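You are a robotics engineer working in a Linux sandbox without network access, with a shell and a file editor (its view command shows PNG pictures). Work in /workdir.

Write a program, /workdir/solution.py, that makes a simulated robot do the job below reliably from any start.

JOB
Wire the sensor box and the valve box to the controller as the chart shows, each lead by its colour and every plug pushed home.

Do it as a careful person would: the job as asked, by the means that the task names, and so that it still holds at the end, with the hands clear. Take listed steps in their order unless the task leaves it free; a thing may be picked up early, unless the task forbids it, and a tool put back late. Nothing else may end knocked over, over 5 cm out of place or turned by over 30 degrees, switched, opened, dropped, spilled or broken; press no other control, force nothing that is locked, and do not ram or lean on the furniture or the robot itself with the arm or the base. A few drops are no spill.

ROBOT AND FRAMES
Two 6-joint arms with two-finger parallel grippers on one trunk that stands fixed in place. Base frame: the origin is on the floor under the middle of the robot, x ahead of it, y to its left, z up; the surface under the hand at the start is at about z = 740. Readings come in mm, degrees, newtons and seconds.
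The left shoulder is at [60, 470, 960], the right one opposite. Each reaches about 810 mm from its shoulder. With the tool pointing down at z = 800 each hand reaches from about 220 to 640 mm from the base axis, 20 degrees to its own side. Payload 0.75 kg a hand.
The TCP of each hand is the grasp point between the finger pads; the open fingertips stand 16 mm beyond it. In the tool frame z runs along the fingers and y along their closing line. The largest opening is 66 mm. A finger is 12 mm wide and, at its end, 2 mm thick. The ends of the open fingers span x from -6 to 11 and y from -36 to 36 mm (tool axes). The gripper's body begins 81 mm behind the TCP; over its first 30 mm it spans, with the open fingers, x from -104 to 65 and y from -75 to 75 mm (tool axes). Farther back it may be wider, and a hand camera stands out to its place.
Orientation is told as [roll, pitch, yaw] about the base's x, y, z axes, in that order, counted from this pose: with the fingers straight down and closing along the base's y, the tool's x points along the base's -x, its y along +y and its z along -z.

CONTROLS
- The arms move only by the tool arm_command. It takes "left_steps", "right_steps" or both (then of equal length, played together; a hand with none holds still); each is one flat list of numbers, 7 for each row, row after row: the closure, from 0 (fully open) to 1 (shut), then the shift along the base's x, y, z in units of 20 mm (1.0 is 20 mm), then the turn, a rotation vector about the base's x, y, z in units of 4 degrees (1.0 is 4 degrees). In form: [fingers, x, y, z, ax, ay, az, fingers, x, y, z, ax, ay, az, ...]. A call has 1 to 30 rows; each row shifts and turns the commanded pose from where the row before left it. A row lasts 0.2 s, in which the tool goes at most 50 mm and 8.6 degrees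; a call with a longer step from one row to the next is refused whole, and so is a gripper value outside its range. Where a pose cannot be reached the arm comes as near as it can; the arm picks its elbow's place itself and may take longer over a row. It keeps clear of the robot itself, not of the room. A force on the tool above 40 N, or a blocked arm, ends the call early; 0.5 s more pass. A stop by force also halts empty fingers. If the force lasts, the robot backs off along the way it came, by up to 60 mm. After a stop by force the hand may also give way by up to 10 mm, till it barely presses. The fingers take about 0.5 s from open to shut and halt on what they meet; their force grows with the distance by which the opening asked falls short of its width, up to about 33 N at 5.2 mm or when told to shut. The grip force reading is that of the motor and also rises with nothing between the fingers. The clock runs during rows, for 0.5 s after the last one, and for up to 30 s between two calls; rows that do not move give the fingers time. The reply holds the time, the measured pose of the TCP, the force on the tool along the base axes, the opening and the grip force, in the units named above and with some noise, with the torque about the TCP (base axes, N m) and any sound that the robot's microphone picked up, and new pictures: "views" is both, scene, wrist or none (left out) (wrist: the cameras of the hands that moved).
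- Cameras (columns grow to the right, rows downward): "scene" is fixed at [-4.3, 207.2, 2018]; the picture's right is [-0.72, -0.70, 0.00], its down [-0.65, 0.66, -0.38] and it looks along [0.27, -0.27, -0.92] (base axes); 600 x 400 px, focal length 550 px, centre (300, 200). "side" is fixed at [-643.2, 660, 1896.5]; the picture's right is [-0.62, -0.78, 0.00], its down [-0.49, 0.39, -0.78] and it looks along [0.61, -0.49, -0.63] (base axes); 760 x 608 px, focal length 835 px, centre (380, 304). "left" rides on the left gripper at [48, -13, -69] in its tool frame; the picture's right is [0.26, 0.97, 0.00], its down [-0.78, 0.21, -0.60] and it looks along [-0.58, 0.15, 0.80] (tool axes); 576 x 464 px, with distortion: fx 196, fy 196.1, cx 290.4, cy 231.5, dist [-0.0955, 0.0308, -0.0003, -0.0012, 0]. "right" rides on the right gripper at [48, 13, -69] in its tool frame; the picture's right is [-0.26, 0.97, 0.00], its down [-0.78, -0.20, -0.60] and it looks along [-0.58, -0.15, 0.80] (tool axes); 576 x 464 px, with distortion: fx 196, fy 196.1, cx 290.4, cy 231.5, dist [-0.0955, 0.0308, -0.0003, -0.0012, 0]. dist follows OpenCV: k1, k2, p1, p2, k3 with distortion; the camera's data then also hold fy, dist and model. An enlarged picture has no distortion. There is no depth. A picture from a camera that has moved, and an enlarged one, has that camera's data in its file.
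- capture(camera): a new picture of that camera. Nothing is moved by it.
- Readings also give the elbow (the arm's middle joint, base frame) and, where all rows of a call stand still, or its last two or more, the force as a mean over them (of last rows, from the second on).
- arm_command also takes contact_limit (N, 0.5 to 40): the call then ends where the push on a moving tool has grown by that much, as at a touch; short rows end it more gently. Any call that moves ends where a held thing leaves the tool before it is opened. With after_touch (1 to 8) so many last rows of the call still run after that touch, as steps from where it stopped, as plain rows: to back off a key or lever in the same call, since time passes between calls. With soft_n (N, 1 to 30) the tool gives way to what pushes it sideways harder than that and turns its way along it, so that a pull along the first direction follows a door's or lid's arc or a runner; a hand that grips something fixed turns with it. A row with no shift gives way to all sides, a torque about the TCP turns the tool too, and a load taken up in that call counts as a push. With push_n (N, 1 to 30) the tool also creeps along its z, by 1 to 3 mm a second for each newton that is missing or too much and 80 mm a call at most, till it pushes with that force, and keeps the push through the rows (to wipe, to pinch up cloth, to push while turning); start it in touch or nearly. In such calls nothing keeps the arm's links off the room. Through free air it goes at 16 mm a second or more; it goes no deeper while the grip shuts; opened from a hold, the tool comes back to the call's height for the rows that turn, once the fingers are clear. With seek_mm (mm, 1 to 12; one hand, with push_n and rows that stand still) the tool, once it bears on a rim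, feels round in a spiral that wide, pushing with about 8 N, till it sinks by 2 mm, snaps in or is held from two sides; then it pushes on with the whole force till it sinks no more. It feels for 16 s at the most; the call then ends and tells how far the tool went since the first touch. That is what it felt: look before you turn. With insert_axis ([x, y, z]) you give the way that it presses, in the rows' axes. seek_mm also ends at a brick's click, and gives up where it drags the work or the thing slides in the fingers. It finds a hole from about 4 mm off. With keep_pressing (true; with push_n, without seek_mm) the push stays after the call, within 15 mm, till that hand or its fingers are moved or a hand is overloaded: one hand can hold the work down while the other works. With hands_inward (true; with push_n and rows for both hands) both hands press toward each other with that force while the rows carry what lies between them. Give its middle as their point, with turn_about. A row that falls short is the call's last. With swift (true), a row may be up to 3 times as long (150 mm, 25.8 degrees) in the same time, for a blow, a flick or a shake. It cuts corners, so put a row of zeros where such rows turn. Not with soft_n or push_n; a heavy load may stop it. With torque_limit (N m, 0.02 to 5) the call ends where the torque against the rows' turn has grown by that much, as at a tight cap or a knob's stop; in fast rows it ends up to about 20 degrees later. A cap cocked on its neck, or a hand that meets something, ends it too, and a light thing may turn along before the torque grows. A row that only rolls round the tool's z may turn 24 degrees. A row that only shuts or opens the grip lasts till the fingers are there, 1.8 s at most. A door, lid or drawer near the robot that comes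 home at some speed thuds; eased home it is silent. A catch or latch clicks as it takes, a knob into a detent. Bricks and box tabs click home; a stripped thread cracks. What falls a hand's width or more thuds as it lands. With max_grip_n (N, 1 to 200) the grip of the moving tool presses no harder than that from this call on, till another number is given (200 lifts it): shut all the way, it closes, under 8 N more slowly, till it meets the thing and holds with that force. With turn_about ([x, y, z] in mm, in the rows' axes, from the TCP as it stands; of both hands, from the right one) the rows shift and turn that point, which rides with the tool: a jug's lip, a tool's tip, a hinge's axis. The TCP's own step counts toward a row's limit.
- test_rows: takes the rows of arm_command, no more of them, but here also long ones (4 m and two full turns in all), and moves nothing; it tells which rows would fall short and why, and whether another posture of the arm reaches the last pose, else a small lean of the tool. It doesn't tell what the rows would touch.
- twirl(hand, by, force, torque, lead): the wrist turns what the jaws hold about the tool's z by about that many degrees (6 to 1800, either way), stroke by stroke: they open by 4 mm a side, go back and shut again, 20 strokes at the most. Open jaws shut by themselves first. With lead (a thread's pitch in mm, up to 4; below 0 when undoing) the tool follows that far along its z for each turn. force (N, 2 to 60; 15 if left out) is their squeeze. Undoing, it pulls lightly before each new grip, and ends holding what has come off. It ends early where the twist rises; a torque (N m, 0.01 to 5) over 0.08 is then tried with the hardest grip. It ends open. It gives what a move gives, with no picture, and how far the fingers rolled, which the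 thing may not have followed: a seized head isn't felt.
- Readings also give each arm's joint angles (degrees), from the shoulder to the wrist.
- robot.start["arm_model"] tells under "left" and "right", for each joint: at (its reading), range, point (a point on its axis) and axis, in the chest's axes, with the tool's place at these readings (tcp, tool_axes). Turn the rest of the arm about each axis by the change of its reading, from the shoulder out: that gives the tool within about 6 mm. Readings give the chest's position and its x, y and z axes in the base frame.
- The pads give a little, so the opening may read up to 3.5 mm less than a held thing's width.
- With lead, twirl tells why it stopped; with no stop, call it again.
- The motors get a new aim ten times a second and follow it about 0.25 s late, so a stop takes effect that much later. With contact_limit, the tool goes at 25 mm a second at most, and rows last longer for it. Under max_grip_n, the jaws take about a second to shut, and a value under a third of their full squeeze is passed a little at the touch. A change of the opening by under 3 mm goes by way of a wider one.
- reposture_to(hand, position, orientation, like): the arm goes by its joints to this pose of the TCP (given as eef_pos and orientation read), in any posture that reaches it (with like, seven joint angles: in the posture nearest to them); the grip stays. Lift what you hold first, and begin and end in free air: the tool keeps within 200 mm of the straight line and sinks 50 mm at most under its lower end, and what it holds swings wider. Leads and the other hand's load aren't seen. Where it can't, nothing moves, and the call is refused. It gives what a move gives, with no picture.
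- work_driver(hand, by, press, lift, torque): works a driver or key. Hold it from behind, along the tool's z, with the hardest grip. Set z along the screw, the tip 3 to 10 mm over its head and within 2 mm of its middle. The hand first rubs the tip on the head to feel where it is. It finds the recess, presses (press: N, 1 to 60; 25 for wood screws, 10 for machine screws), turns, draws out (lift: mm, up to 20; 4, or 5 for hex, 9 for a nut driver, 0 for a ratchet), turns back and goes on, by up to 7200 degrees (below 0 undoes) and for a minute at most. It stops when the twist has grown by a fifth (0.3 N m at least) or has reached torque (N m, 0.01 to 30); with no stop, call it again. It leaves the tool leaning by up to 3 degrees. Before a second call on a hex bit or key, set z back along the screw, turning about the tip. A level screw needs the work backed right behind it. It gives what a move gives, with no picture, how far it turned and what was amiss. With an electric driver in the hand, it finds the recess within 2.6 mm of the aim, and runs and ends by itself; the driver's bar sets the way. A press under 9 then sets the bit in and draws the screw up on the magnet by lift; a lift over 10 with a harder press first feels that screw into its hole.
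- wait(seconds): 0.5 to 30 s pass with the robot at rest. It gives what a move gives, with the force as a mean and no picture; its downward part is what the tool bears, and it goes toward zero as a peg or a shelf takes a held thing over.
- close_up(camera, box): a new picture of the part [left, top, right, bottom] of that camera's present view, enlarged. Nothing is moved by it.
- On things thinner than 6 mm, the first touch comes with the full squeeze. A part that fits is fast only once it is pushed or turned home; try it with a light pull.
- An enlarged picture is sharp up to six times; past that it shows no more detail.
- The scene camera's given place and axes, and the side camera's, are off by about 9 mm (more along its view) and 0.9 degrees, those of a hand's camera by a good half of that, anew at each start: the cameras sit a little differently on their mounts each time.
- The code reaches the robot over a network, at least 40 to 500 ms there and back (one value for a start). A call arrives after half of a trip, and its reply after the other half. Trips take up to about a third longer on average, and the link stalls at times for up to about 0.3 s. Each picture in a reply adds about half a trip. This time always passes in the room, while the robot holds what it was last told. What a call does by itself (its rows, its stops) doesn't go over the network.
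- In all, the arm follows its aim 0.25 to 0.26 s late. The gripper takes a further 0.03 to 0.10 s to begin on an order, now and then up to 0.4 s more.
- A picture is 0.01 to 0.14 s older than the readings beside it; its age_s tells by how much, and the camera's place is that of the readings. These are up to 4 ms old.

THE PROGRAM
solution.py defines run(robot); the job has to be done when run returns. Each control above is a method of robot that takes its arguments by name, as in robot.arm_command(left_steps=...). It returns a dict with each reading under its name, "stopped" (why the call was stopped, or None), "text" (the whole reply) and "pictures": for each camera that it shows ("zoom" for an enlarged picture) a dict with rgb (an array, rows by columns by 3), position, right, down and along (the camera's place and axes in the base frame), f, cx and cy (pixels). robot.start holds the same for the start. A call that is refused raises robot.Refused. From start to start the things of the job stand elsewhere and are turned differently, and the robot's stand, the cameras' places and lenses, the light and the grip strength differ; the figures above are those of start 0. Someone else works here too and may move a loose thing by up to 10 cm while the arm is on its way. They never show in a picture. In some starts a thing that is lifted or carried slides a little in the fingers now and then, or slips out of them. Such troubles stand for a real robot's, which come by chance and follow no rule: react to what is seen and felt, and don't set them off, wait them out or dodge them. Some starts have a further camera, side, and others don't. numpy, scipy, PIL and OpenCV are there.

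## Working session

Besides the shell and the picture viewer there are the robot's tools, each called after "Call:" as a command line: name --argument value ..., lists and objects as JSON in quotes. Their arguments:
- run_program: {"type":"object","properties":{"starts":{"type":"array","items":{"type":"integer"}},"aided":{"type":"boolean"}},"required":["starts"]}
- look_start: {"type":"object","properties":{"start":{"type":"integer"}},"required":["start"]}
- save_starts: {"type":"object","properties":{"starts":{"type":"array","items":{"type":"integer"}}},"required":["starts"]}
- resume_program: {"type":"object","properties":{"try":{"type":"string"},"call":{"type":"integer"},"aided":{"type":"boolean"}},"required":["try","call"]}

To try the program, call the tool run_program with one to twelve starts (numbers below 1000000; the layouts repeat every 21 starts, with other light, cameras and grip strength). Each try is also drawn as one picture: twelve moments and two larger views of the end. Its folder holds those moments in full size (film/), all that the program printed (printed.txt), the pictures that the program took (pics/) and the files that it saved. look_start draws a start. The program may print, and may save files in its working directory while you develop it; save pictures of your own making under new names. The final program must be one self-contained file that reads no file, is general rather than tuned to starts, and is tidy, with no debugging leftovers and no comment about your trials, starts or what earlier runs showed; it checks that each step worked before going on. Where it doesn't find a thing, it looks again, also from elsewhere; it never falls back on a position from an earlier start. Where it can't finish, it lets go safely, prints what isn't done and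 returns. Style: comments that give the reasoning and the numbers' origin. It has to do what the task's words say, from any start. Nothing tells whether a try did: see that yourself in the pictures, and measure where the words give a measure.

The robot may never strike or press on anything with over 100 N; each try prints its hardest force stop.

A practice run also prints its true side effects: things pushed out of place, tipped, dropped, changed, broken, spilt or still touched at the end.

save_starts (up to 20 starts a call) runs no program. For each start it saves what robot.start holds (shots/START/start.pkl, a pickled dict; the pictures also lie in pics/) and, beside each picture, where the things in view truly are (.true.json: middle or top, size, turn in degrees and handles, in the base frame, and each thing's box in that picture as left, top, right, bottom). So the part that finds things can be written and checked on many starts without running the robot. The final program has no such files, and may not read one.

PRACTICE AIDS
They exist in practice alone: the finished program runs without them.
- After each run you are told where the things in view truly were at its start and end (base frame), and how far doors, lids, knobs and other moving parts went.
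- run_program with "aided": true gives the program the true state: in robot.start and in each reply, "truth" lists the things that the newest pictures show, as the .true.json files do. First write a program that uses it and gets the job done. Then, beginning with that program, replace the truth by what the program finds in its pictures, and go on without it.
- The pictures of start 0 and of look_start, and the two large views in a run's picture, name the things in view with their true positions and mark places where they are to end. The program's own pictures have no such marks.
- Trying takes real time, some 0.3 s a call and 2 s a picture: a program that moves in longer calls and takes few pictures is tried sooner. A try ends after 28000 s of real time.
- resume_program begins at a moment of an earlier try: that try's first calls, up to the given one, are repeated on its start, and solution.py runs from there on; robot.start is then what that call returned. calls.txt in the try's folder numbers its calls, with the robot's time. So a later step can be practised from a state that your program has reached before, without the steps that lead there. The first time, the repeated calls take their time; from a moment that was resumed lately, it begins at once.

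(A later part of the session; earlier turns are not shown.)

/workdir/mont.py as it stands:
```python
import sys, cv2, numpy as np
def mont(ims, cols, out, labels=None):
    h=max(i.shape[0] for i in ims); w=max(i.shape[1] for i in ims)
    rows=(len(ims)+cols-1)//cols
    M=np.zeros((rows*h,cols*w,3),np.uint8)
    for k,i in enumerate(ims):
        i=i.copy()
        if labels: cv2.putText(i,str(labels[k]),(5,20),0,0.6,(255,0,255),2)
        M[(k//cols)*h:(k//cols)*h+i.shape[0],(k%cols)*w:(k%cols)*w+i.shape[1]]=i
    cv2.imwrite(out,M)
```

View /workdir/v/a.png

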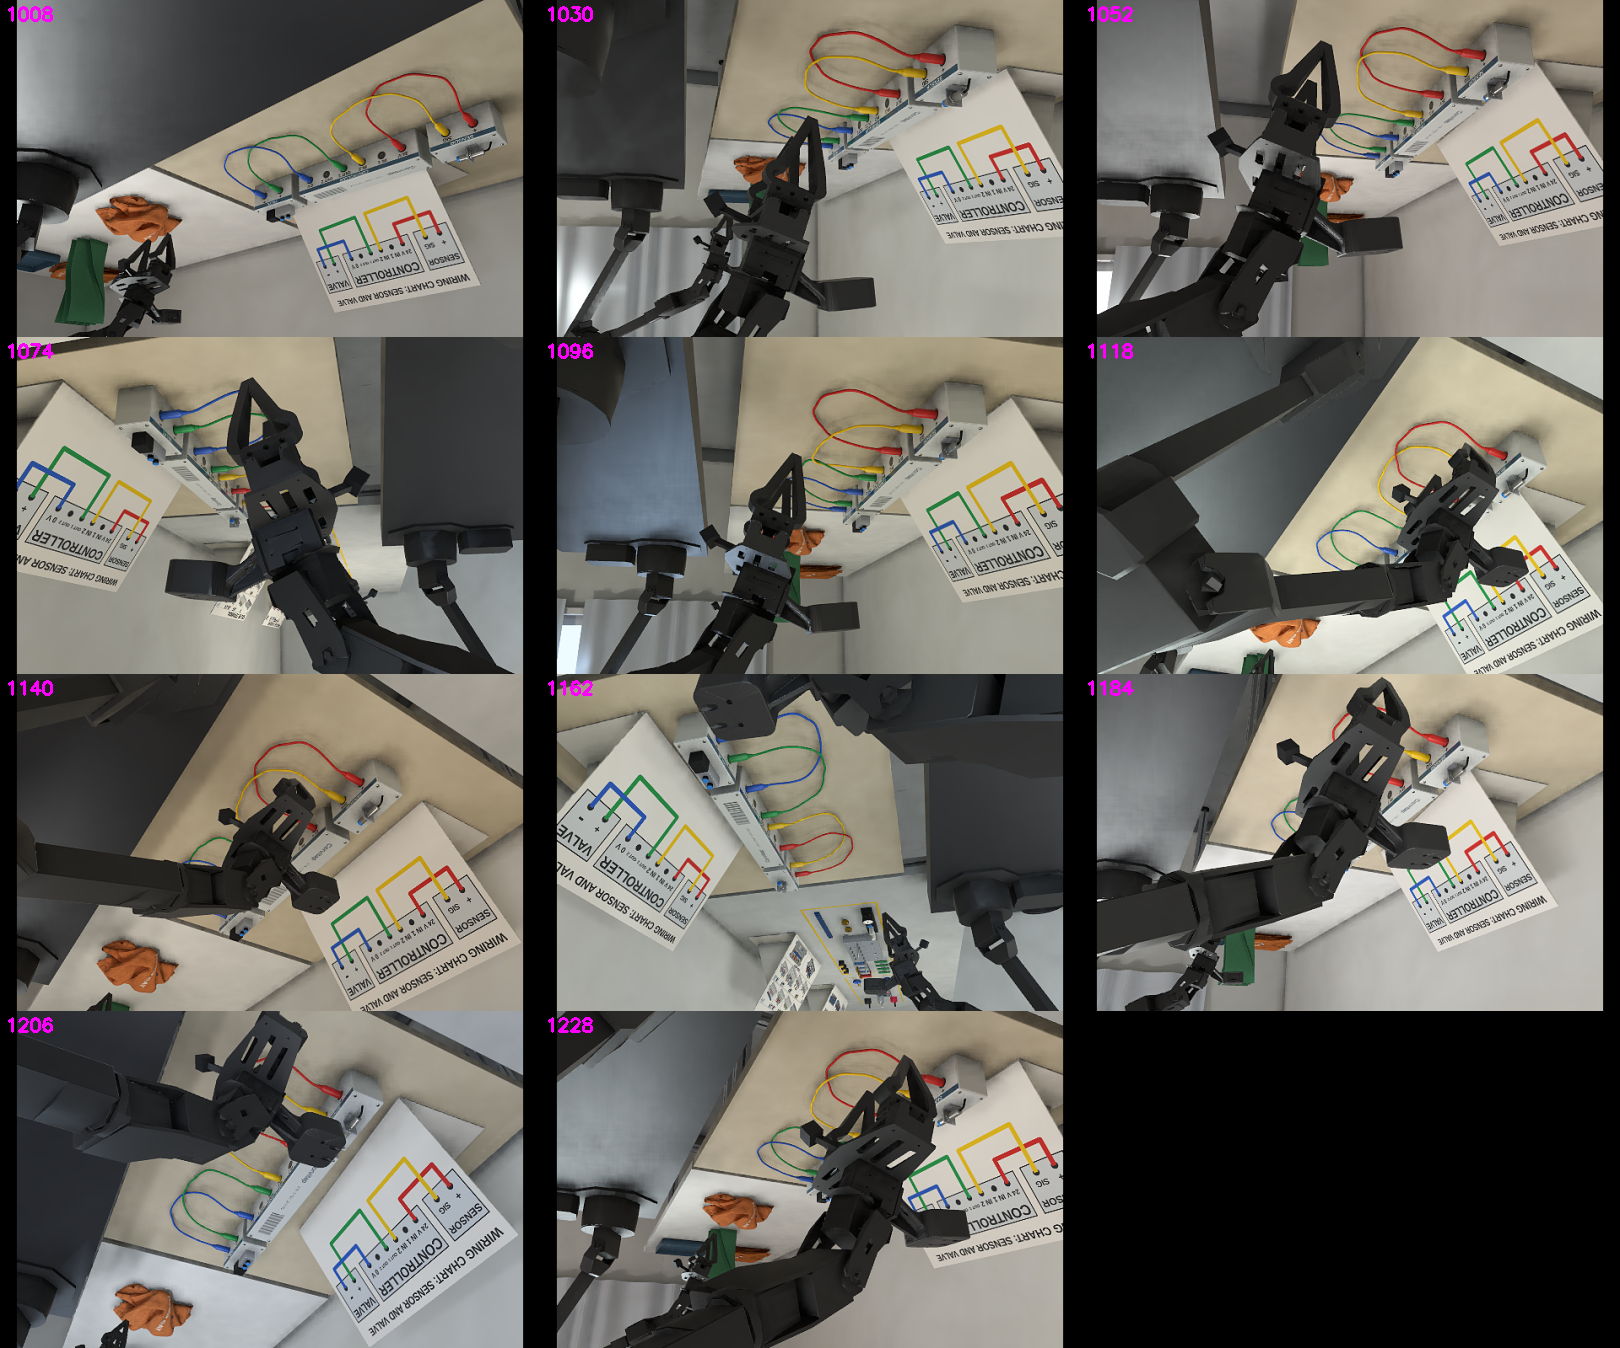

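Call:
run_program --starts '[1250,1272,1294,1316,1338,1360,1382,1404,1426,1448]'

```text
start 1250: the program ran to its end; ended at 643 s after 273 calls; force stops 0; side effects: none; picture: runs/024_start1250/film.png
truly, at the start (base frame, mm): red lab lead middle [300.0, 320.0, 743.0]; red lab plug middle [408.0, 330.0, 746.0], turned -101.0 degrees; red lab plug middle [396.0, 271.0, 746.0], turned -101.0 degrees; yellow lab lead middle [346.0, 33.0, 743.0]; yellow lab plug middle [437.0, 91.0, 746.0], turned -74.0 degrees; yellow lab plug middle [454.0, 33.0, 746.0], turned -74.0 degrees; green lab lead middle [362.0, -140.0, 743.0]; green lab plug middle [436.0, -62.0, 746.0], turned -56.0 degrees; green lab plug middle [469.0, -112.0, 746.0], turned -56.0 degrees; blue lab lead middle [317.0, -244.0, 743.0]; blue lab plug middle [411.0, -190.0, 746.0], turned -77.0 degrees; blue lab plug middle [425.0, -249.0, 746.0], turned -77.0 degrees; wiring chart middle [714.0, -34.0, 873.0], turned -94.0 degrees
truly, at the end (base frame, mm): red lab lead middle [400.0, 222.0, 757.0]; red lab plug middle [500.0, 290.0, 776.0], turned -90.0 degrees; red lab plug middle [500.0, 153.0, 776.0], turned -91.0 degrees; yellow lab lead middle [402.0, 152.0, 760.0]; yellow lab plug middle [501.0, 240.0, 776.0], turned -90.0 degrees; yellow lab plug middle [500.0, 63.0, 776.0], turned -92.0 degrees; green lab lead middle [402.0, -71.0, 757.0]; green lab plug middle [500.0, 17.0, 776.0], turned -89.0 degrees; green lab plug middle [500.0, -160.0, 776.0], turned -90.0 degrees; blue lab lead middle [399.0, -141.0, 757.0]; blue lab plug middle [500.0, -73.0, 776.0], turned -89.0 degrees; blue lab plug middle [500.0, -210.0, 776.0], turned -89.0 degrees; pressure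 gauge middle [370.0, 655.0, 765.0], turned -90.0 degrees; orange t-shirt middle [439.0, -623.0, 764.0], its own corners (two of the hem, then the upper outer ends) [[371.0, -634.0, 741.0], [396.0, -632.0, 742.0], [472.0, -669.0, 741.0], [364.0, -514.0, 741.0]], the middle of its top edge [485.0, -574.0, 742.0], 21% lying open
Done: all plugs snapped home, and are seen in their sockets.

start 1272: the program ran to its end; ended at 566 s after 280 calls; force stops 0; side effects: none; picture: runs/024_start1272/film.png
truly, at the start (base frame, mm): red lab lead middle [343.0, 244.0, 743.0]; red lab plug middle [410.0, 329.0, 746.0], turned -55.0 degrees; red lab plug middle [445.0, 280.0, 746.0], turned -55.0 degrees; yellow lab lead middle [308.0, 119.0, 743.0]; yellow lab plug middle [401.0, 175.0, 746.0], turned -75.0 degrees; yellow lab plug middle [416.0, 117.0, 746.0], turned -75.0 degrees; green lab lead middle [356.0, -50.0, 743.0]; green lab plug middle [425.0, 34.0, 746.0], turned -56.0 degrees; green lab plug middle [459.0, -16.0, 746.0], turned -55.0 degrees; blue lab lead middle [339.0, -127.0, 744.0]; blue lab plug middle [441.0, -107.0, 746.0], turned -96.0 degrees; blue lab plug middle [444.0, -168.0, 746.0], turned -97.0 degrees; wiring chart middle [740.0, -62.0, 873.0], turned -90.0 degrees
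truly, at the end (base frame, mm): red lab lead middle [400.0, 221.0, 757.0]; red lab plug middle [500.0, 290.0, 776.0], turned -90.0 degrees; red lab plug middle [500.0, 152.0, 776.0], turned -90.0 degrees; yellow lab lead middle [402.0, 152.0, 757.0]; yellow lab plug middle [500.0, 240.0, 776.0], turned -90.0 degrees; yellow lab plug middle [500.0, 63.0, 776.0], turned -91.0 degrees; green lab lead middle [401.0, -72.0, 762.0]; green lab plug middle [500.0, 17.0, 776.0], turned -88.0 degrees; green lab plug middle [500.0, -160.0, 776.0], turned -90.0 degrees; blue lab lead middle [399.0, -143.0, 757.0]; blue lab plug middle [500.0, -73.0, 776.0], turned -89.0 degrees; blue lab plug middle [500.0, -210.0, 776.0], turned -90.0 degrees; pressure gauge middle [370.0, 655.0, 765.0], turned -90.0 degrees; orange t-shirt middle [439.0, -623.0, 764.0], its own corners (two of the hem, then the upper outer ends) [[371.0, -634.0, 741.0], [396.0, -632.0, 742.0], [472.0, -669.0, 741.0], [364.0, -514.0, 741.0]], the middle of its top edge [485.0, -574.0, 742.0], 21% lying open
Done: all plugs snapped home, and are seen in their sockets.

start 1294: the program ran to its end; ended at 697 s after 330 calls; force stops 0; side effects: none; picture: runs/024_start1294/film.png
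truly, at the start (base frame, mm): red lab lead middle [297.0, 211.0, 743.0]; red lab plug middle [398.0, 251.0, 746.0], turned -84.0 degrees; red lab plug middle [403.0, 191.0, 746.0], turned -84.0 degrees; yellow lab lead middle [317.0, 142.0, 744.0]; yellow lab plug middle [419.0, 103.0, 746.0], turned -127.0 degrees; yellow lab plug middle [383.0, 55.0, 746.0], turned -127.0 degrees; green lab lead middle [359.0, -101.0, 743.0]; green lab plug middle [453.0, -53.0, 746.0], turned -73.0 degrees; green lab plug middle [470.0, -110.0, 746.0], turned -73.0 degrees; blue lab lead middle [270.0, -238.0, 743.0]; blue lab plug middle [349.0, -164.0, 746.0], turned -63.0 degrees; blue lab plug middle [376.0, -218.0, 746.0], turned -63.0 degrees; wiring chart middle [713.0, 70.0, 873.0], turned -89.0 degrees
truly, at the end (base frame, mm): red lab lead middle [416.0, 250.0, 761.0]; red lab plug middle [500.0, 290.0, 776.0], turned -90.0 degrees; red lab plug middle [500.0, 153.0, 776.0], turned -91.0 degrees; yellow lab lead middle [402.0, 163.0, 761.0]; yellow lab plug middle [500.0, 240.0, 776.0], turned -89.0 degrees; yellow lab plug middle [500.0, 63.0, 776.0], turned -92.0 degrees; green lab lead middle [402.0, -66.0, 758.0]; green lab plug middle [500.0, 17.0, 776.0], turned -89.0 degrees; green lab plug middle [500.0, -160.0, 776.0], turned -90.0 degrees; blue lab lead middle [399.0, -141.0, 757.0]; blue lab plug middle [500.0, -73.0, 776.0], turned -89.0 degrees; blue lab plug middle [500.0, -210.0, 776.0], turned -89.0 degrees; orange t-shirt middle [439.0, -623.0, 764.0], its own corners (two of the hem, then the upper outer ends) [[371.0, -634.0, 741.0], [396.0, -632.0, 742.0], [472.0, -669.0, 741.0], [364.0, -514.0, 741.0]], the middle of its top edge [485.0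, -574.0, 742.0], 21% lying open; pressure gauge middle [370.0, 655.0, 765.0], turned -90.0 degrees
Done: all plugs snapped home, and are seen in their sockets.

start 1316: the program ran to its end; ended at 585 s after 287 calls; force stops 0; side effects: none; picture: runs/024_start1316/film.png
truly, at the start (base frame, mm): red lab lead middle [303.0, 266.0, 743.0]; red lab plug middle [406.0, 233.0, 746.0], turned -124.0 degrees; red lab plug middle [372.0, 183.0, 746.0], turned -124.0 degrees; yellow lab lead middle [357.0, -39.0, 743.0]; yellow lab plug middle [458.0, -4.0, 746.0], turned -84.0 degrees; yellow lab plug middle [465.0, -64.0, 746.0], turned -84.0 degrees; green lab lead middle [298.0, -147.0, 743.0]; green lab plug middle [391.0, -91.0, 746.0], turned -75.0 degrees; green lab plug middle [406.0, -150.0, 746.0], turned -75.0 degrees; blue lab lead middle [251.0, -284.0, 742.0]; blue lab plug middle [358.0, -263.0, 746.0], turned -95.0 degrees; blue lab plug middle [353.0, -323.0, 746.0], turned -95.0 degrees; wiring chart middle [711.0, -124.0, 873.0], turned -86.0 degrees
truly, at the end (base frame, mm): red lab lead middle [400.0, 121.0, 757.0]; red lab plug middle [500.0, 190.0, 776.0], turned -90.0 degrees; red lab plug middle [500.0, 53.0, 776.0], turned -90.0 degrees; yellow lab lead middle [401.0, 56.0, 761.0]; yellow lab plug middle [500.0, 140.0, 776.0], turned -90.0 degrees; yellow lab plug middle [500.0, -37.0, 776.0], turned -91.0 degrees; green lab lead middle [402.0, -172.0, 759.0]; green lab plug middle [500.0, -83.0, 776.0], turned -89.0 degrees; green lab plug middle [500.0, -260.0, 776.0], turned -90.0 degrees; blue lab lead middle [400.0, -242.0, 756.0]; blue lab plug middle [500.0, -173.0, 776.0], turned -90.0 degrees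; blue lab plug middle [500.0, -310.0, 776.0], turned -90.0 degrees; pressure gauge middle [370.0, 555.0, 765.0], turned -90.0 degrees; orange t-shirt middle [439.0, -723.0, 764.0], its own corners (two of the hem, then the upper outer ends) [[371.0, -734.0, 741.0], [396.0, -731.0, 742.0], [472.0, -769.0, 741.0], [364.0, -614.0, 741.0]], the middle of its top edge [485.0, -674.0, 742.0], 21% lying open; clamp bar middle [535.0, 645.0, 744.0], turned -90.0 degrees
Done: all plugs snapped home, and are seen in their sockets.

start 1338: the program ran to its end; ended at 554 s after 280 calls; force stops 0; side effects: none; picture: runs/024_start1338/film.png
truly, at the start (base frame, mm): red lab lead middle [360.0, 279.0, 743.0]; red lab plug middle [466.0, 261.0, 746.0], turned -116.0 degrees; red lab plug middle [440.0, 207.0, 746.0], turned -116.0 degrees; yellow lab lead middle [284.0, 129.0, 744.0]; yellow lab plug middle [389.0, 157.0, 746.0], turned -91.0 degrees; yellow lab plug middle [387.0, 97.0, 746.0], turned -91.0 degrees; green lab lead middle [271.0, 21.0, 743.0]; green lab plug middle [378.0, 20.0, 746.0], turned -109.0 degrees; green lab plug middle [363.0, -39.0, 746.0], turned -107.0 degrees; blue lab lead middle [290.0, -243.0, 743.0]; blue lab plug middle [366.0, -166.0, 746.0], turned -61.0 degrees; blue lab plug middle [395.0, -218.0, 746.0], turned -61.0 degrees; wiring chart middle [728.0, 51.0, 873.0], turned -94.0 degrees
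truly, at the end (base frame, mm): red lab lead middle [400.0, 222.0, 757.0]; red lab plug middle [500.0, 290.0, 776.0], turned -90.0 degrees; red lab plug middle [500.0, 153.0, 776.0], turned -91.0 degrees; yellow lab lead middle [406.0, 134.0, 761.0]; yellow lab plug middle [500.0, 240.0, 776.0], turned -89.0 degrees; yellow lab plug middle [500.0, 63.0, 776.0], turned -90.0 degrees; green lab lead middle [414.0, -44.0, 757.0]; green lab plug middle [500.0, 18.0, 776.0], turned -91.0 degrees; green lab plug middle [500.0, -160.0, 776.0], turned -90.0 degrees; blue lab lead middle [399.0, -141.0, 756.0]; blue lab plug middle [500.0, -73.0, 776.0], turned -89.0 degrees; blue lab plug middle [500.0, -210.0, 776.0], turned -90.0 degrees; orange t-shirt middle [439.0, -623.0, 764.0], its own corners (two of the hem, then the upper outer ends) [[371.0, -634.0, 741.0], [396.0, -632.0, 742.0], [472.0, -669.0, 741.0], [364.0, -514.0, 741.0]], the middle of its top edge [485.0, -574.0, 742.0], 21% lying open; pressure gauge middle [370.0, 655.0, 765.0], turned -90.0 degrees
Done: all plugs snapped home, and are seen in their sockets.

start 1360: the program ran to its end; ended at 569 s after 281 calls; force stops 0; side effects: none; picture: runs/024_start1360/film.png
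truly, at the start (base frame, mm): red lab lead middle [305.0, 137.0, 743.0]; red lab plug middle [381.0, 214.0, 746.0], turned -60.0 degrees; red lab plug middle [411.0, 163.0, 746.0], turned -61.0 degrees; yellow lab lead middle [309.0, 109.0, 745.0]; yellow lab plug middle [415.0, 113.0, 747.0], turned -103.0 degrees; yellow lab plug middle [405.0, 55.0, 746.0], turned -104.0 degrees; green lab lead middle [280.0, -109.0, 743.0]; green lab plug middle [388.0, -115.0, 746.0], turned -109.0 degrees; green lab plug middle [369.0, -171.0, 746.0], turned -109.0 degrees; blue lab lead middle [279.0, -255.0, 743.0]; blue lab plug middle [383.0, -222.0, 746.0], turned -89.0 degrees; blue lab plug middle [384.0, -282.0, 746.0], turned -88.0 degrees; wiring chart middle [714.0, -75.0, 873.0], turned -91.0 degrees
truly, at the end (base frame, mm): red lab lead middle [349.0, 172.0, 757.0]; red lab plug middle [450.0, 240.0, 776.0], turned -90.0 degrees; red lab plug middle [450.0, 103.0, 776.0], turned -91.0 degrees; yellow lab lead middle [352.0, 101.0, 760.0]; yellow lab plug middle [451.0, 190.0, 776.0], turned -90.0 degrees; yellow lab plug middle [450.0, 13.0, 776.0], turned -91.0 degrees; green lab lead middle [353.0, -122.0, 756.0]; green lab plug middle [450.0, -33.0, 776.0], turned -90.0 degrees; green lab plug middle [450.0, -210.0, 776.0], turned -90.0 degrees; blue lab lead middle [349.0, -191.0, 757.0]; blue lab plug middle [450.0, -123.0, 776.0], turned -90.0 degrees; blue lab plug middle [450.0, -260.0, 776.0], turned -90.0 degrees; pressure gauge middle [320.0, 605.0, 765.0], turned -90.0 degrees; orange t-shirt middle [389.0, -673.0, 764.0], its own corners (two of the hem, then the upper outer ends) [[321.0, -684.0, 741.0], [346.0, -682.0, 742.0], [422.0,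 -719.0, 741.0], [314.0, -564.0, 741.0]], the middle of its top edge [435.0, -624.0, 742.0], 21% lying open; clamp bar middle [485.0, 695.0, 744.0], turned -90.0 degrees
Done: all plugs snapped home, and are seen in their sockets.

start 1382: the program ran to its end; ended at 601 s after 294 calls; force stops 0; side effects: none; picture: runs/024_start1382/film.png
truly, at the start (base frame, mm): red lab lead middle [304.0, 332.0, 743.0]; red lab plug middle [412.0, 334.0, 746.0], turned -105.0 degrees; red lab plug middle [397.0, 276.0, 746.0], turned -105.0 degrees; yellow lab lead middle [256.0, 109.0, 743.0]; yellow lab plug middle [362.0, 127.0, 746.0], turned -97.0 degrees; yellow lab plug middle [356.0, 67.0, 746.0], turned -97.0 degrees; green lab lead middle [268.0, -71.0, 743.0]; green lab plug middle [373.0, -45.0, 746.0], turned -92.0 degrees; green lab plug middle [371.0, -105.0, 746.0], turned -92.0 degrees; blue lab lead middle [280.0, -282.0, 743.0]; blue lab plug middle [369.0, -219.0, 746.0], turned -71.0 degrees; blue lab plug middle [388.0, -276.0, 746.0], turned -71.0 degrees; wiring chart middle [670.0, 64.0, 873.0], turned -83.0 degrees
truly, at the end (base frame, mm): red lab lead middle [350.0, 222.0, 756.0]; red lab plug middle [450.0, 290.0, 776.0], turned -90.0 degrees; red lab plug middle [450.0, 153.0, 776.0], turned -90.0 degrees; yellow lab lead middle [351.0, 152.0, 760.0]; yellow lab plug middle [450.0, 240.0, 775.0], turned -90.0 degrees; yellow lab plug middle [450.0, 63.0, 776.0], turned -91.0 degrees; green lab lead middle [353.0, -72.0, 756.0]; green lab plug middle [450.0, 18.0, 776.0], turned -90.0 degrees; green lab plug middle [450.0, -160.0, 776.0], turned -90.0 degrees; blue lab lead middle [349.0, -142.0, 756.0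]; blue lab plug middle [450.0, -73.0, 776.0], turned -89.0 degrees; blue lab plug middle [450.0, -210.0, 776.0], turned -90.0 degrees; orange t-shirt middle [389.0, -623.0, 764.0], its own corners (two of the hem, then the upper outer ends) [[321.0, -634.0, 741.0], [346.0, -631.0, 742.0], [422.0, -669.0, 741.0], [314.0, -514.0, 741.0]], the middle of its top edge [435.0, -574.0, 742.0], 21% lying open; pressure gauge middle [320.0, 655.0, 765.0], turned -90.0 degrees; clamp bar middle [485.0, 745.0, 744.0], turned -90.0 degrees
Done: all plugs snapped home, and are seen in their sockets.

start 1404: the program ran to its end; ended at 628 s after 308 calls; force stops 0; side effects: none; picture: runs/024_start1404/film.png
truly, at the start (base frame, mm): red lab lead middle [302.0, 292.0, 743.0]; red lab plug middle [410.0, 285.0, 746.0], turned -110.0 degrees; red lab plug middle [389.0, 229.0, 746.0], turned -110.0 degrees; yellow lab lead middle [247.0, 100.0, 743.0]; yellow lab plug middle [351.0, 68.0, 746.0], turned -124.0 degrees; yellow lab plug middle [318.0, 18.0, 746.0], turned -124.0 degrees; green lab lead middle [279.0, -136.0, 744.0]; green lab plug middle [349.0, -51.0, 746.0], turned -55.0 degrees; green lab plug middle [381.0, -102.0, 746.0], turned -58.0 degrees; blue lab lead middle [293.0, -193.0, 744.0]; blue lab plug middle [398.0, -160.0, 746.0], turned -84.0 degrees; blue lab plug middle [397.0, -218.0, 746.0], turned -89.0 degrees; wiring chart middle [691.0, 88.0, 873.0], turned -98.0 degrees
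truly, at the end (base frame, mm): red lab lead middle [350.0, 172.0, 757.0]; red lab plug middle [451.0, 240.0, 776.0], turned -90.0 degrees; red lab plug middle [450.0, 103.0, 776.0], turned -90.0 degrees; yellow lab lead middle [351.0, 102.0, 761.0]; yellow lab plug middle [450.0, 190.0, 776.0], turned -90.0 degrees; yellow lab plug middle [450.0, 13.0, 776.0], turned -92.0 degrees; green lab lead middle [352.0, -120.0, 758.0]; green lab plug middle [450.0, -33.0, 776.0], turned -90.0 degrees; green lab plug middle [450.0, -210.0, 776.0], turned -91.0 degrees; blue lab lead middle [349.0, -180.0, 757.0]; blue lab plug middle [450.0, -123.0, 776.0], turned -90.0 degrees; blue lab plug middle [450.0, -260.0, 776.0], turned -90.0 degrees; pressure gauge middle [320.0, 605.0, 765.0], turned -90.0 degrees; orange t-shirt middle [389.0, -673.0, 764.0], its own corners (two of the hem, then the upper outer ends) [[321.0, -684.0, 741.0], [346.0, -682.0, 742.0], [422.0, -719.0, 741.0], [314.0, -564.0, 741.0]], the middle of its top edge [435.0, -624.0, 742.0], 21% lying open; clamp bar middle [485.0, 695.0, 744.0], turned -90.0 degrees
Done: all plugs snapped home, and are seen in their sockets.

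start 1426: the program ran to its end; ended at 641 s after 302 calls; force stops 0; side effects: none; picture: runs/024_start1426/film.png
truly, at the start (base frame, mm): red lab lead middle [273.0, 303.0, 743.0]; red lab plug middle [381.0, 313.0, 746.0], turned -101.0 degrees; red lab plug middle [369.0, 254.0, 746.0], turned -101.0 degrees; yellow lab lead middle [357.0, 130.0, 743.0]; yellow lab plug middle [449.0, 187.0, 746.0], turned -75.0 degrees; yellow lab plug middle [465.0, 129.0, 746.0], turned -75.0 degrees; green lab lead middle [345.0, -70.0, 743.0]; green lab plug middle [441.0, -20.0, 746.0], turned -78.0 degrees; green lab plug middle [453.0, -79.0, 746.0], turned -78.0 degrees; blue lab lead middle [336.0, -223.0, 743.0]; blue lab plug middle [441.0, -194.0, 746.0], turned -91.0 degrees; blue lab plug middle [440.0, -254.0, 746.0], turned -91.0 degrees
truly, at the end (base frame, mm): red lab lead middle [399.0, 222.0, 758.0]; red lab plug middle [500.0, 290.0, 776.0], turned -90.0 degrees; red lab plug middle [500.0, 153.0, 776.0], turned -91.0 degrees; yellow lab lead middle [403.0, 152.0, 757.0]; yellow lab plug middle [500.0, 240.0, 776.0], turned -90.0 degrees; yellow lab plug middle [500.0, 63.0, 776.0], turned -91.0 degrees; green lab lead middle [403.0, -71.0, 758.0]; green lab plug middle [500.0, 17.0, 776.0], turned -89.0 degrees; green lab plug middle [500.0, -160.0, 776.0], turned -90.0 degrees; blue lab lead middle [399.0, -142.0, 757.0]; blue lab plug middle [500.0, -73.0, 776.0], turned -89.0 degrees; blue lab plug middle [500.0, -210.0, 776.0], turned -89.0 degrees; pressure gauge middle [370.0, 655.0, 765.0], turned -90.0 degrees; orange t-shirt middle [439.0, -623.0, 764.0], its own corners (two of the hem, then the upper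 outer ends) [[371.0, -634.0, 741.0], [396.0, -631.0, 742.0], [472.0, -669.0, 741.0], [364.0, -514.0, 741.0]], the middle of its top edge [485.0, -574.0, 742.0], 21% lying open
Done: all plugs snapped home, and are seen in their sockets.

start 1448: the program ran to its end; ended at 647 s after 285 calls; force stops 0; side effects: none; picture: runs/024_start1448/film.png
truly, at the start (base frame, mm): red lab lead middle [294.0, 191.0, 743.0]; red lab plug middle [385.0, 249.0, 746.0], turned -74.0 degrees; red lab plug middle [402.0, 191.0, 746.0], turned -74.0 degrees; yellow lab lead middle [322.0, 77.0, 743.0]; yellow lab plug middle [417.0, 128.0, 746.0], turned -78.0 degrees; yellow lab plug middle [430.0, 70.0, 746.0], turned -78.0 degrees; green lab lead middle [270.0, 22.0, 744.0]; green lab plug middle [380.0, 29.0, 746.0], turned -99.0 degrees; green lab plug middle [365.0, -28.0, 746.0], turned -104.0 degrees; blue lab lead middle [283.0, -123.0, 743.0]; blue lab plug middle [391.0, -109.0, 746.0], turned -99.0 degrees; blue lab plug middle [381.0, -168.0, 746.0], turned -99.0 degrees
truly, at the end (base frame, mm): red lab lead middle [400.0, 222.0, 757.0]; red lab plug middle [501.0, 290.0, 776.0], turned -90.0 degrees; red lab plug middle [500.0, 153.0, 776.0], turned -91.0 degrees; yellow lab lead middle [402.0, 152.0, 759.0]; yellow lab plug middle [500.0, 240.0, 776.0], turned -90.0 degrees; yellow lab plug middle [500.0, 63.0, 776.0], turned -90.0 degrees; green lab lead middle [402.0, -73.0, 758.0]; green lab plug middle [500.0, 17.0, 776.0], turned -90.0 degrees; green lab plug middle [500.0, -160.0, 776.0], turned -90.0 degrees; blue lab lead middle [399.0, -141.0, 757.0]; blue lab plug middle [500.0, -73.0, 776.0], turned -89.0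 degrees; blue lab plug middle [500.0, -210.0, 776.0], turned -90.0 degrees; pressure gauge middle [370.0, 655.0, 765.0], turned -90.0 degrees; orange t-shirt middle [439.0, -623.0, 764.0], its own corners (two of the hem, then the upper outer ends) [[371.0, -634.0, 741.0], [396.0, -632.0, 742.0], [472.0, -669.0, 741.0], [364.0, -514.0, 741.0]], the middle of its top edge [485.0, -574.0, 742.0], 21% lying open
Done: all plugs snapped home, and are seen in their sockets.
```

```bash
cd /workdir; cmp solution.py runs/024_start1448/solution.py && echo same; python3 - <<'E'
import glob,itertools
for d in sorted(glob.glob('/workdir/runs/02[34]_start*')):
    L=[l.split()[3] for l in open(d+'/calls.txt') if l.strip()]
    g=[(k,len(list(v))) for k,v in itertools.groupby(L)]
    s=' '.join(('c' if n==1 else 'OV') if k=='close_up' else str(n) for k,n in g)
    s=s.split('OV',7)[-1]
    segs=[x.strip() for x in s.split('OV')]
    odd=[x for x in segs[:-1] if x.count('c') not in (0,2) or (x.count('c')==2 and int(x.split()[-1])>22)]
    print(d[-4:],len(L),'steps',sum('c' in x for x in segs),'| odd:',odd,'| last',segs[-1].count('c')-10)
E
ls runs/024_start1294/pics | head -5; ls runs/024_start1294/pics | wc -l
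```

```text
same
1008 273 steps 8 | odd: [] | last 0
1030 278 steps 8 | odd: [] | last 0
1052 285 steps 8 | odd: ['2 c 6 c 23'] | last 0
1074 301 steps 8 | odd: ['1 c 5 c 23', '1 c 6 c 23', '1 c 5 c 9 c 17'] | last 0
1096 318 steps 8 | odd: ['1 c 5 c 12 c 16', '1 c 4 c 18 c 17'] | last 0
1118 289 steps 8 | odd: [] | last 0
1140 280 steps 8 | odd: ['1 c 4 c 23'] | last 0
1162 298 steps 9 | odd: ['2 c 10'] | last 0
1184 281 steps 8 | odd: ['1 c 4 c 23'] | last 0
1206 292 steps 8 | odd: ['2 c 5 c 23'] | last 0
1228 272 steps 8 | odd: [] | last 0
1250 273 steps 8 | odd: [] | last 0
1272 280 steps 8 | odd: [] | last 0
1294 330 steps 8 | odd: ['2 c 7 c 17 c 8 c 8 c 17'] | last 0
1316 287 steps 8 | odd: ['1 c 6 c 23', '2 c 6 c 23'] | last 0
1338 280 steps 9 | odd: ['1 c 5 c 1 c 1 c 16', '2 c 1 c 1 c 3'] | last 0
1360 281 steps 8 | odd: [] | last 0
1382 294 steps 8 | odd: ['1 c 5 c 20 c 17', '1 c 4 c 23'] | last 0
1404 308 steps 9 | odd: ['1 c 15'] | last 0
1426 302 steps 8 | odd: ['1 c 7 c 12 c 16', '2 c 7 c 9 c 16'] | last 0
1448 285 steps 8 | odd: [] | last 0
000_left.json
000_left.png
000_right.json
000_right.png
000_scene.json
132
```

```bash
cd /workdir; python3 - <<'E'
import glob,itertools,cv2
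from mont import mont
ims=[];lab=[]
for run,pat in (('024_start1294','2 c 7 c 17 c 8 c 8 c 17'),('024_start1338','1 c 5 c 1 c 1 c 16'),('024_start1338','2 c 1 c 1 c 3'),('023_start1096','1 c 4 c 18 c 17'),('024_start1382','1 c 5 c 20 c 17')):
    d='/workdir/runs/'+run
    L=[l.split()[3] for l in open(d+'/calls.txt') if l.strip()]
    P=sorted(glob.glob(d+'/pics/*zoom*.png')); k=0; tok=[]
    for kind,v in itertools.groupby(L):
        n=len(list(v))
        if kind=='close_up': tok.append(('c' if n==1 else 'OV',k)); k+=n
        else: tok.append((str(n),None))
    p=pat.split()
    for i in range(len(tok)):
        if [t[0] for t in tok[i:i+len(p)]]==p:
            for t in tok[i:i+len(p)]:
                if t[1] is not None: ims.append(cv2.resize(cv2.rotate(cv2.imread(P[t[1]]),cv2.ROTATE_180),(380,306),interpolation=cv2.INTER_AREA)); lab.append(run[-4:]+'-%d'%t[1])
            break
print(len(P),k,len(ims))
mont(ims,5,'/workdir/v/a.png',lab)
E
```

```text
59 59 18
```

View /workdir/v/a.png

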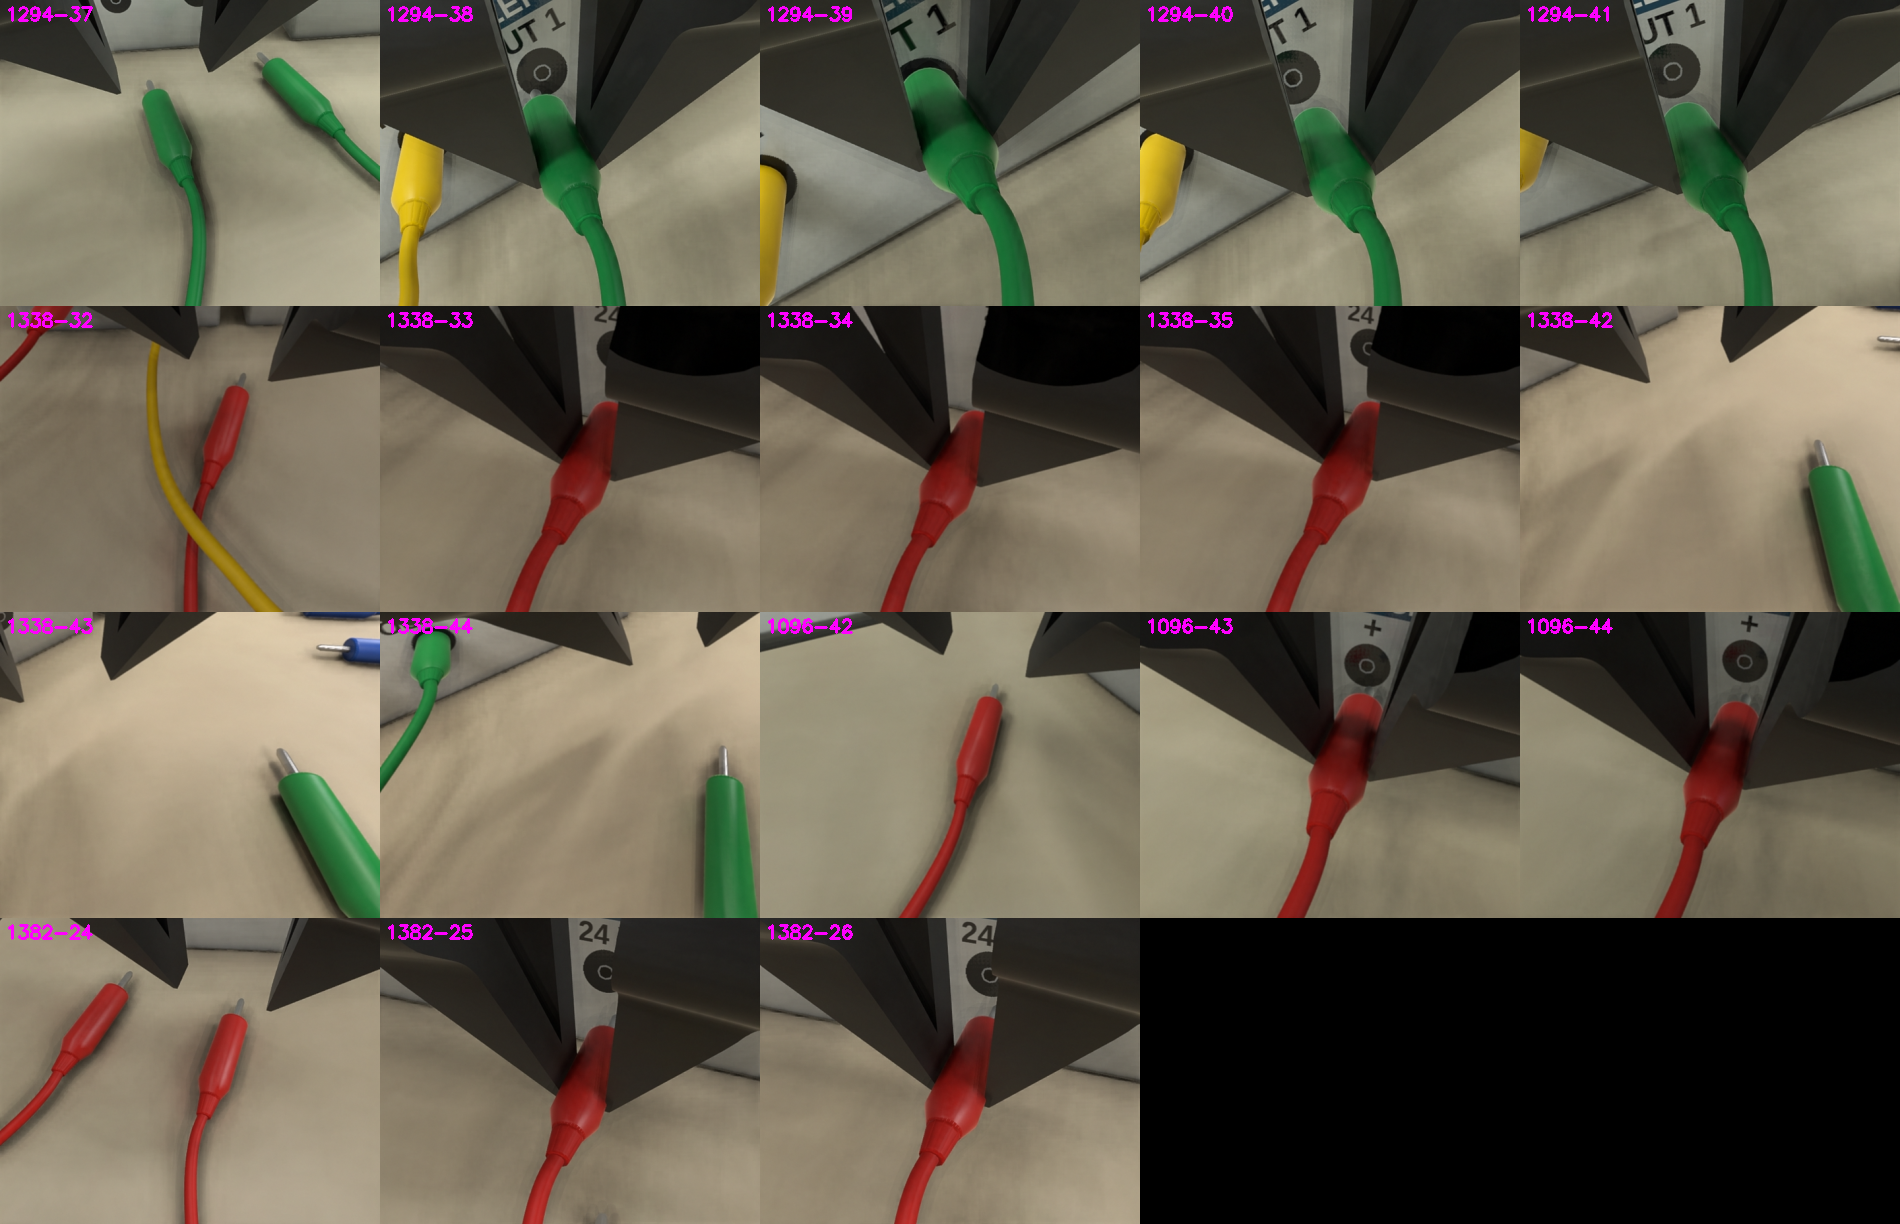

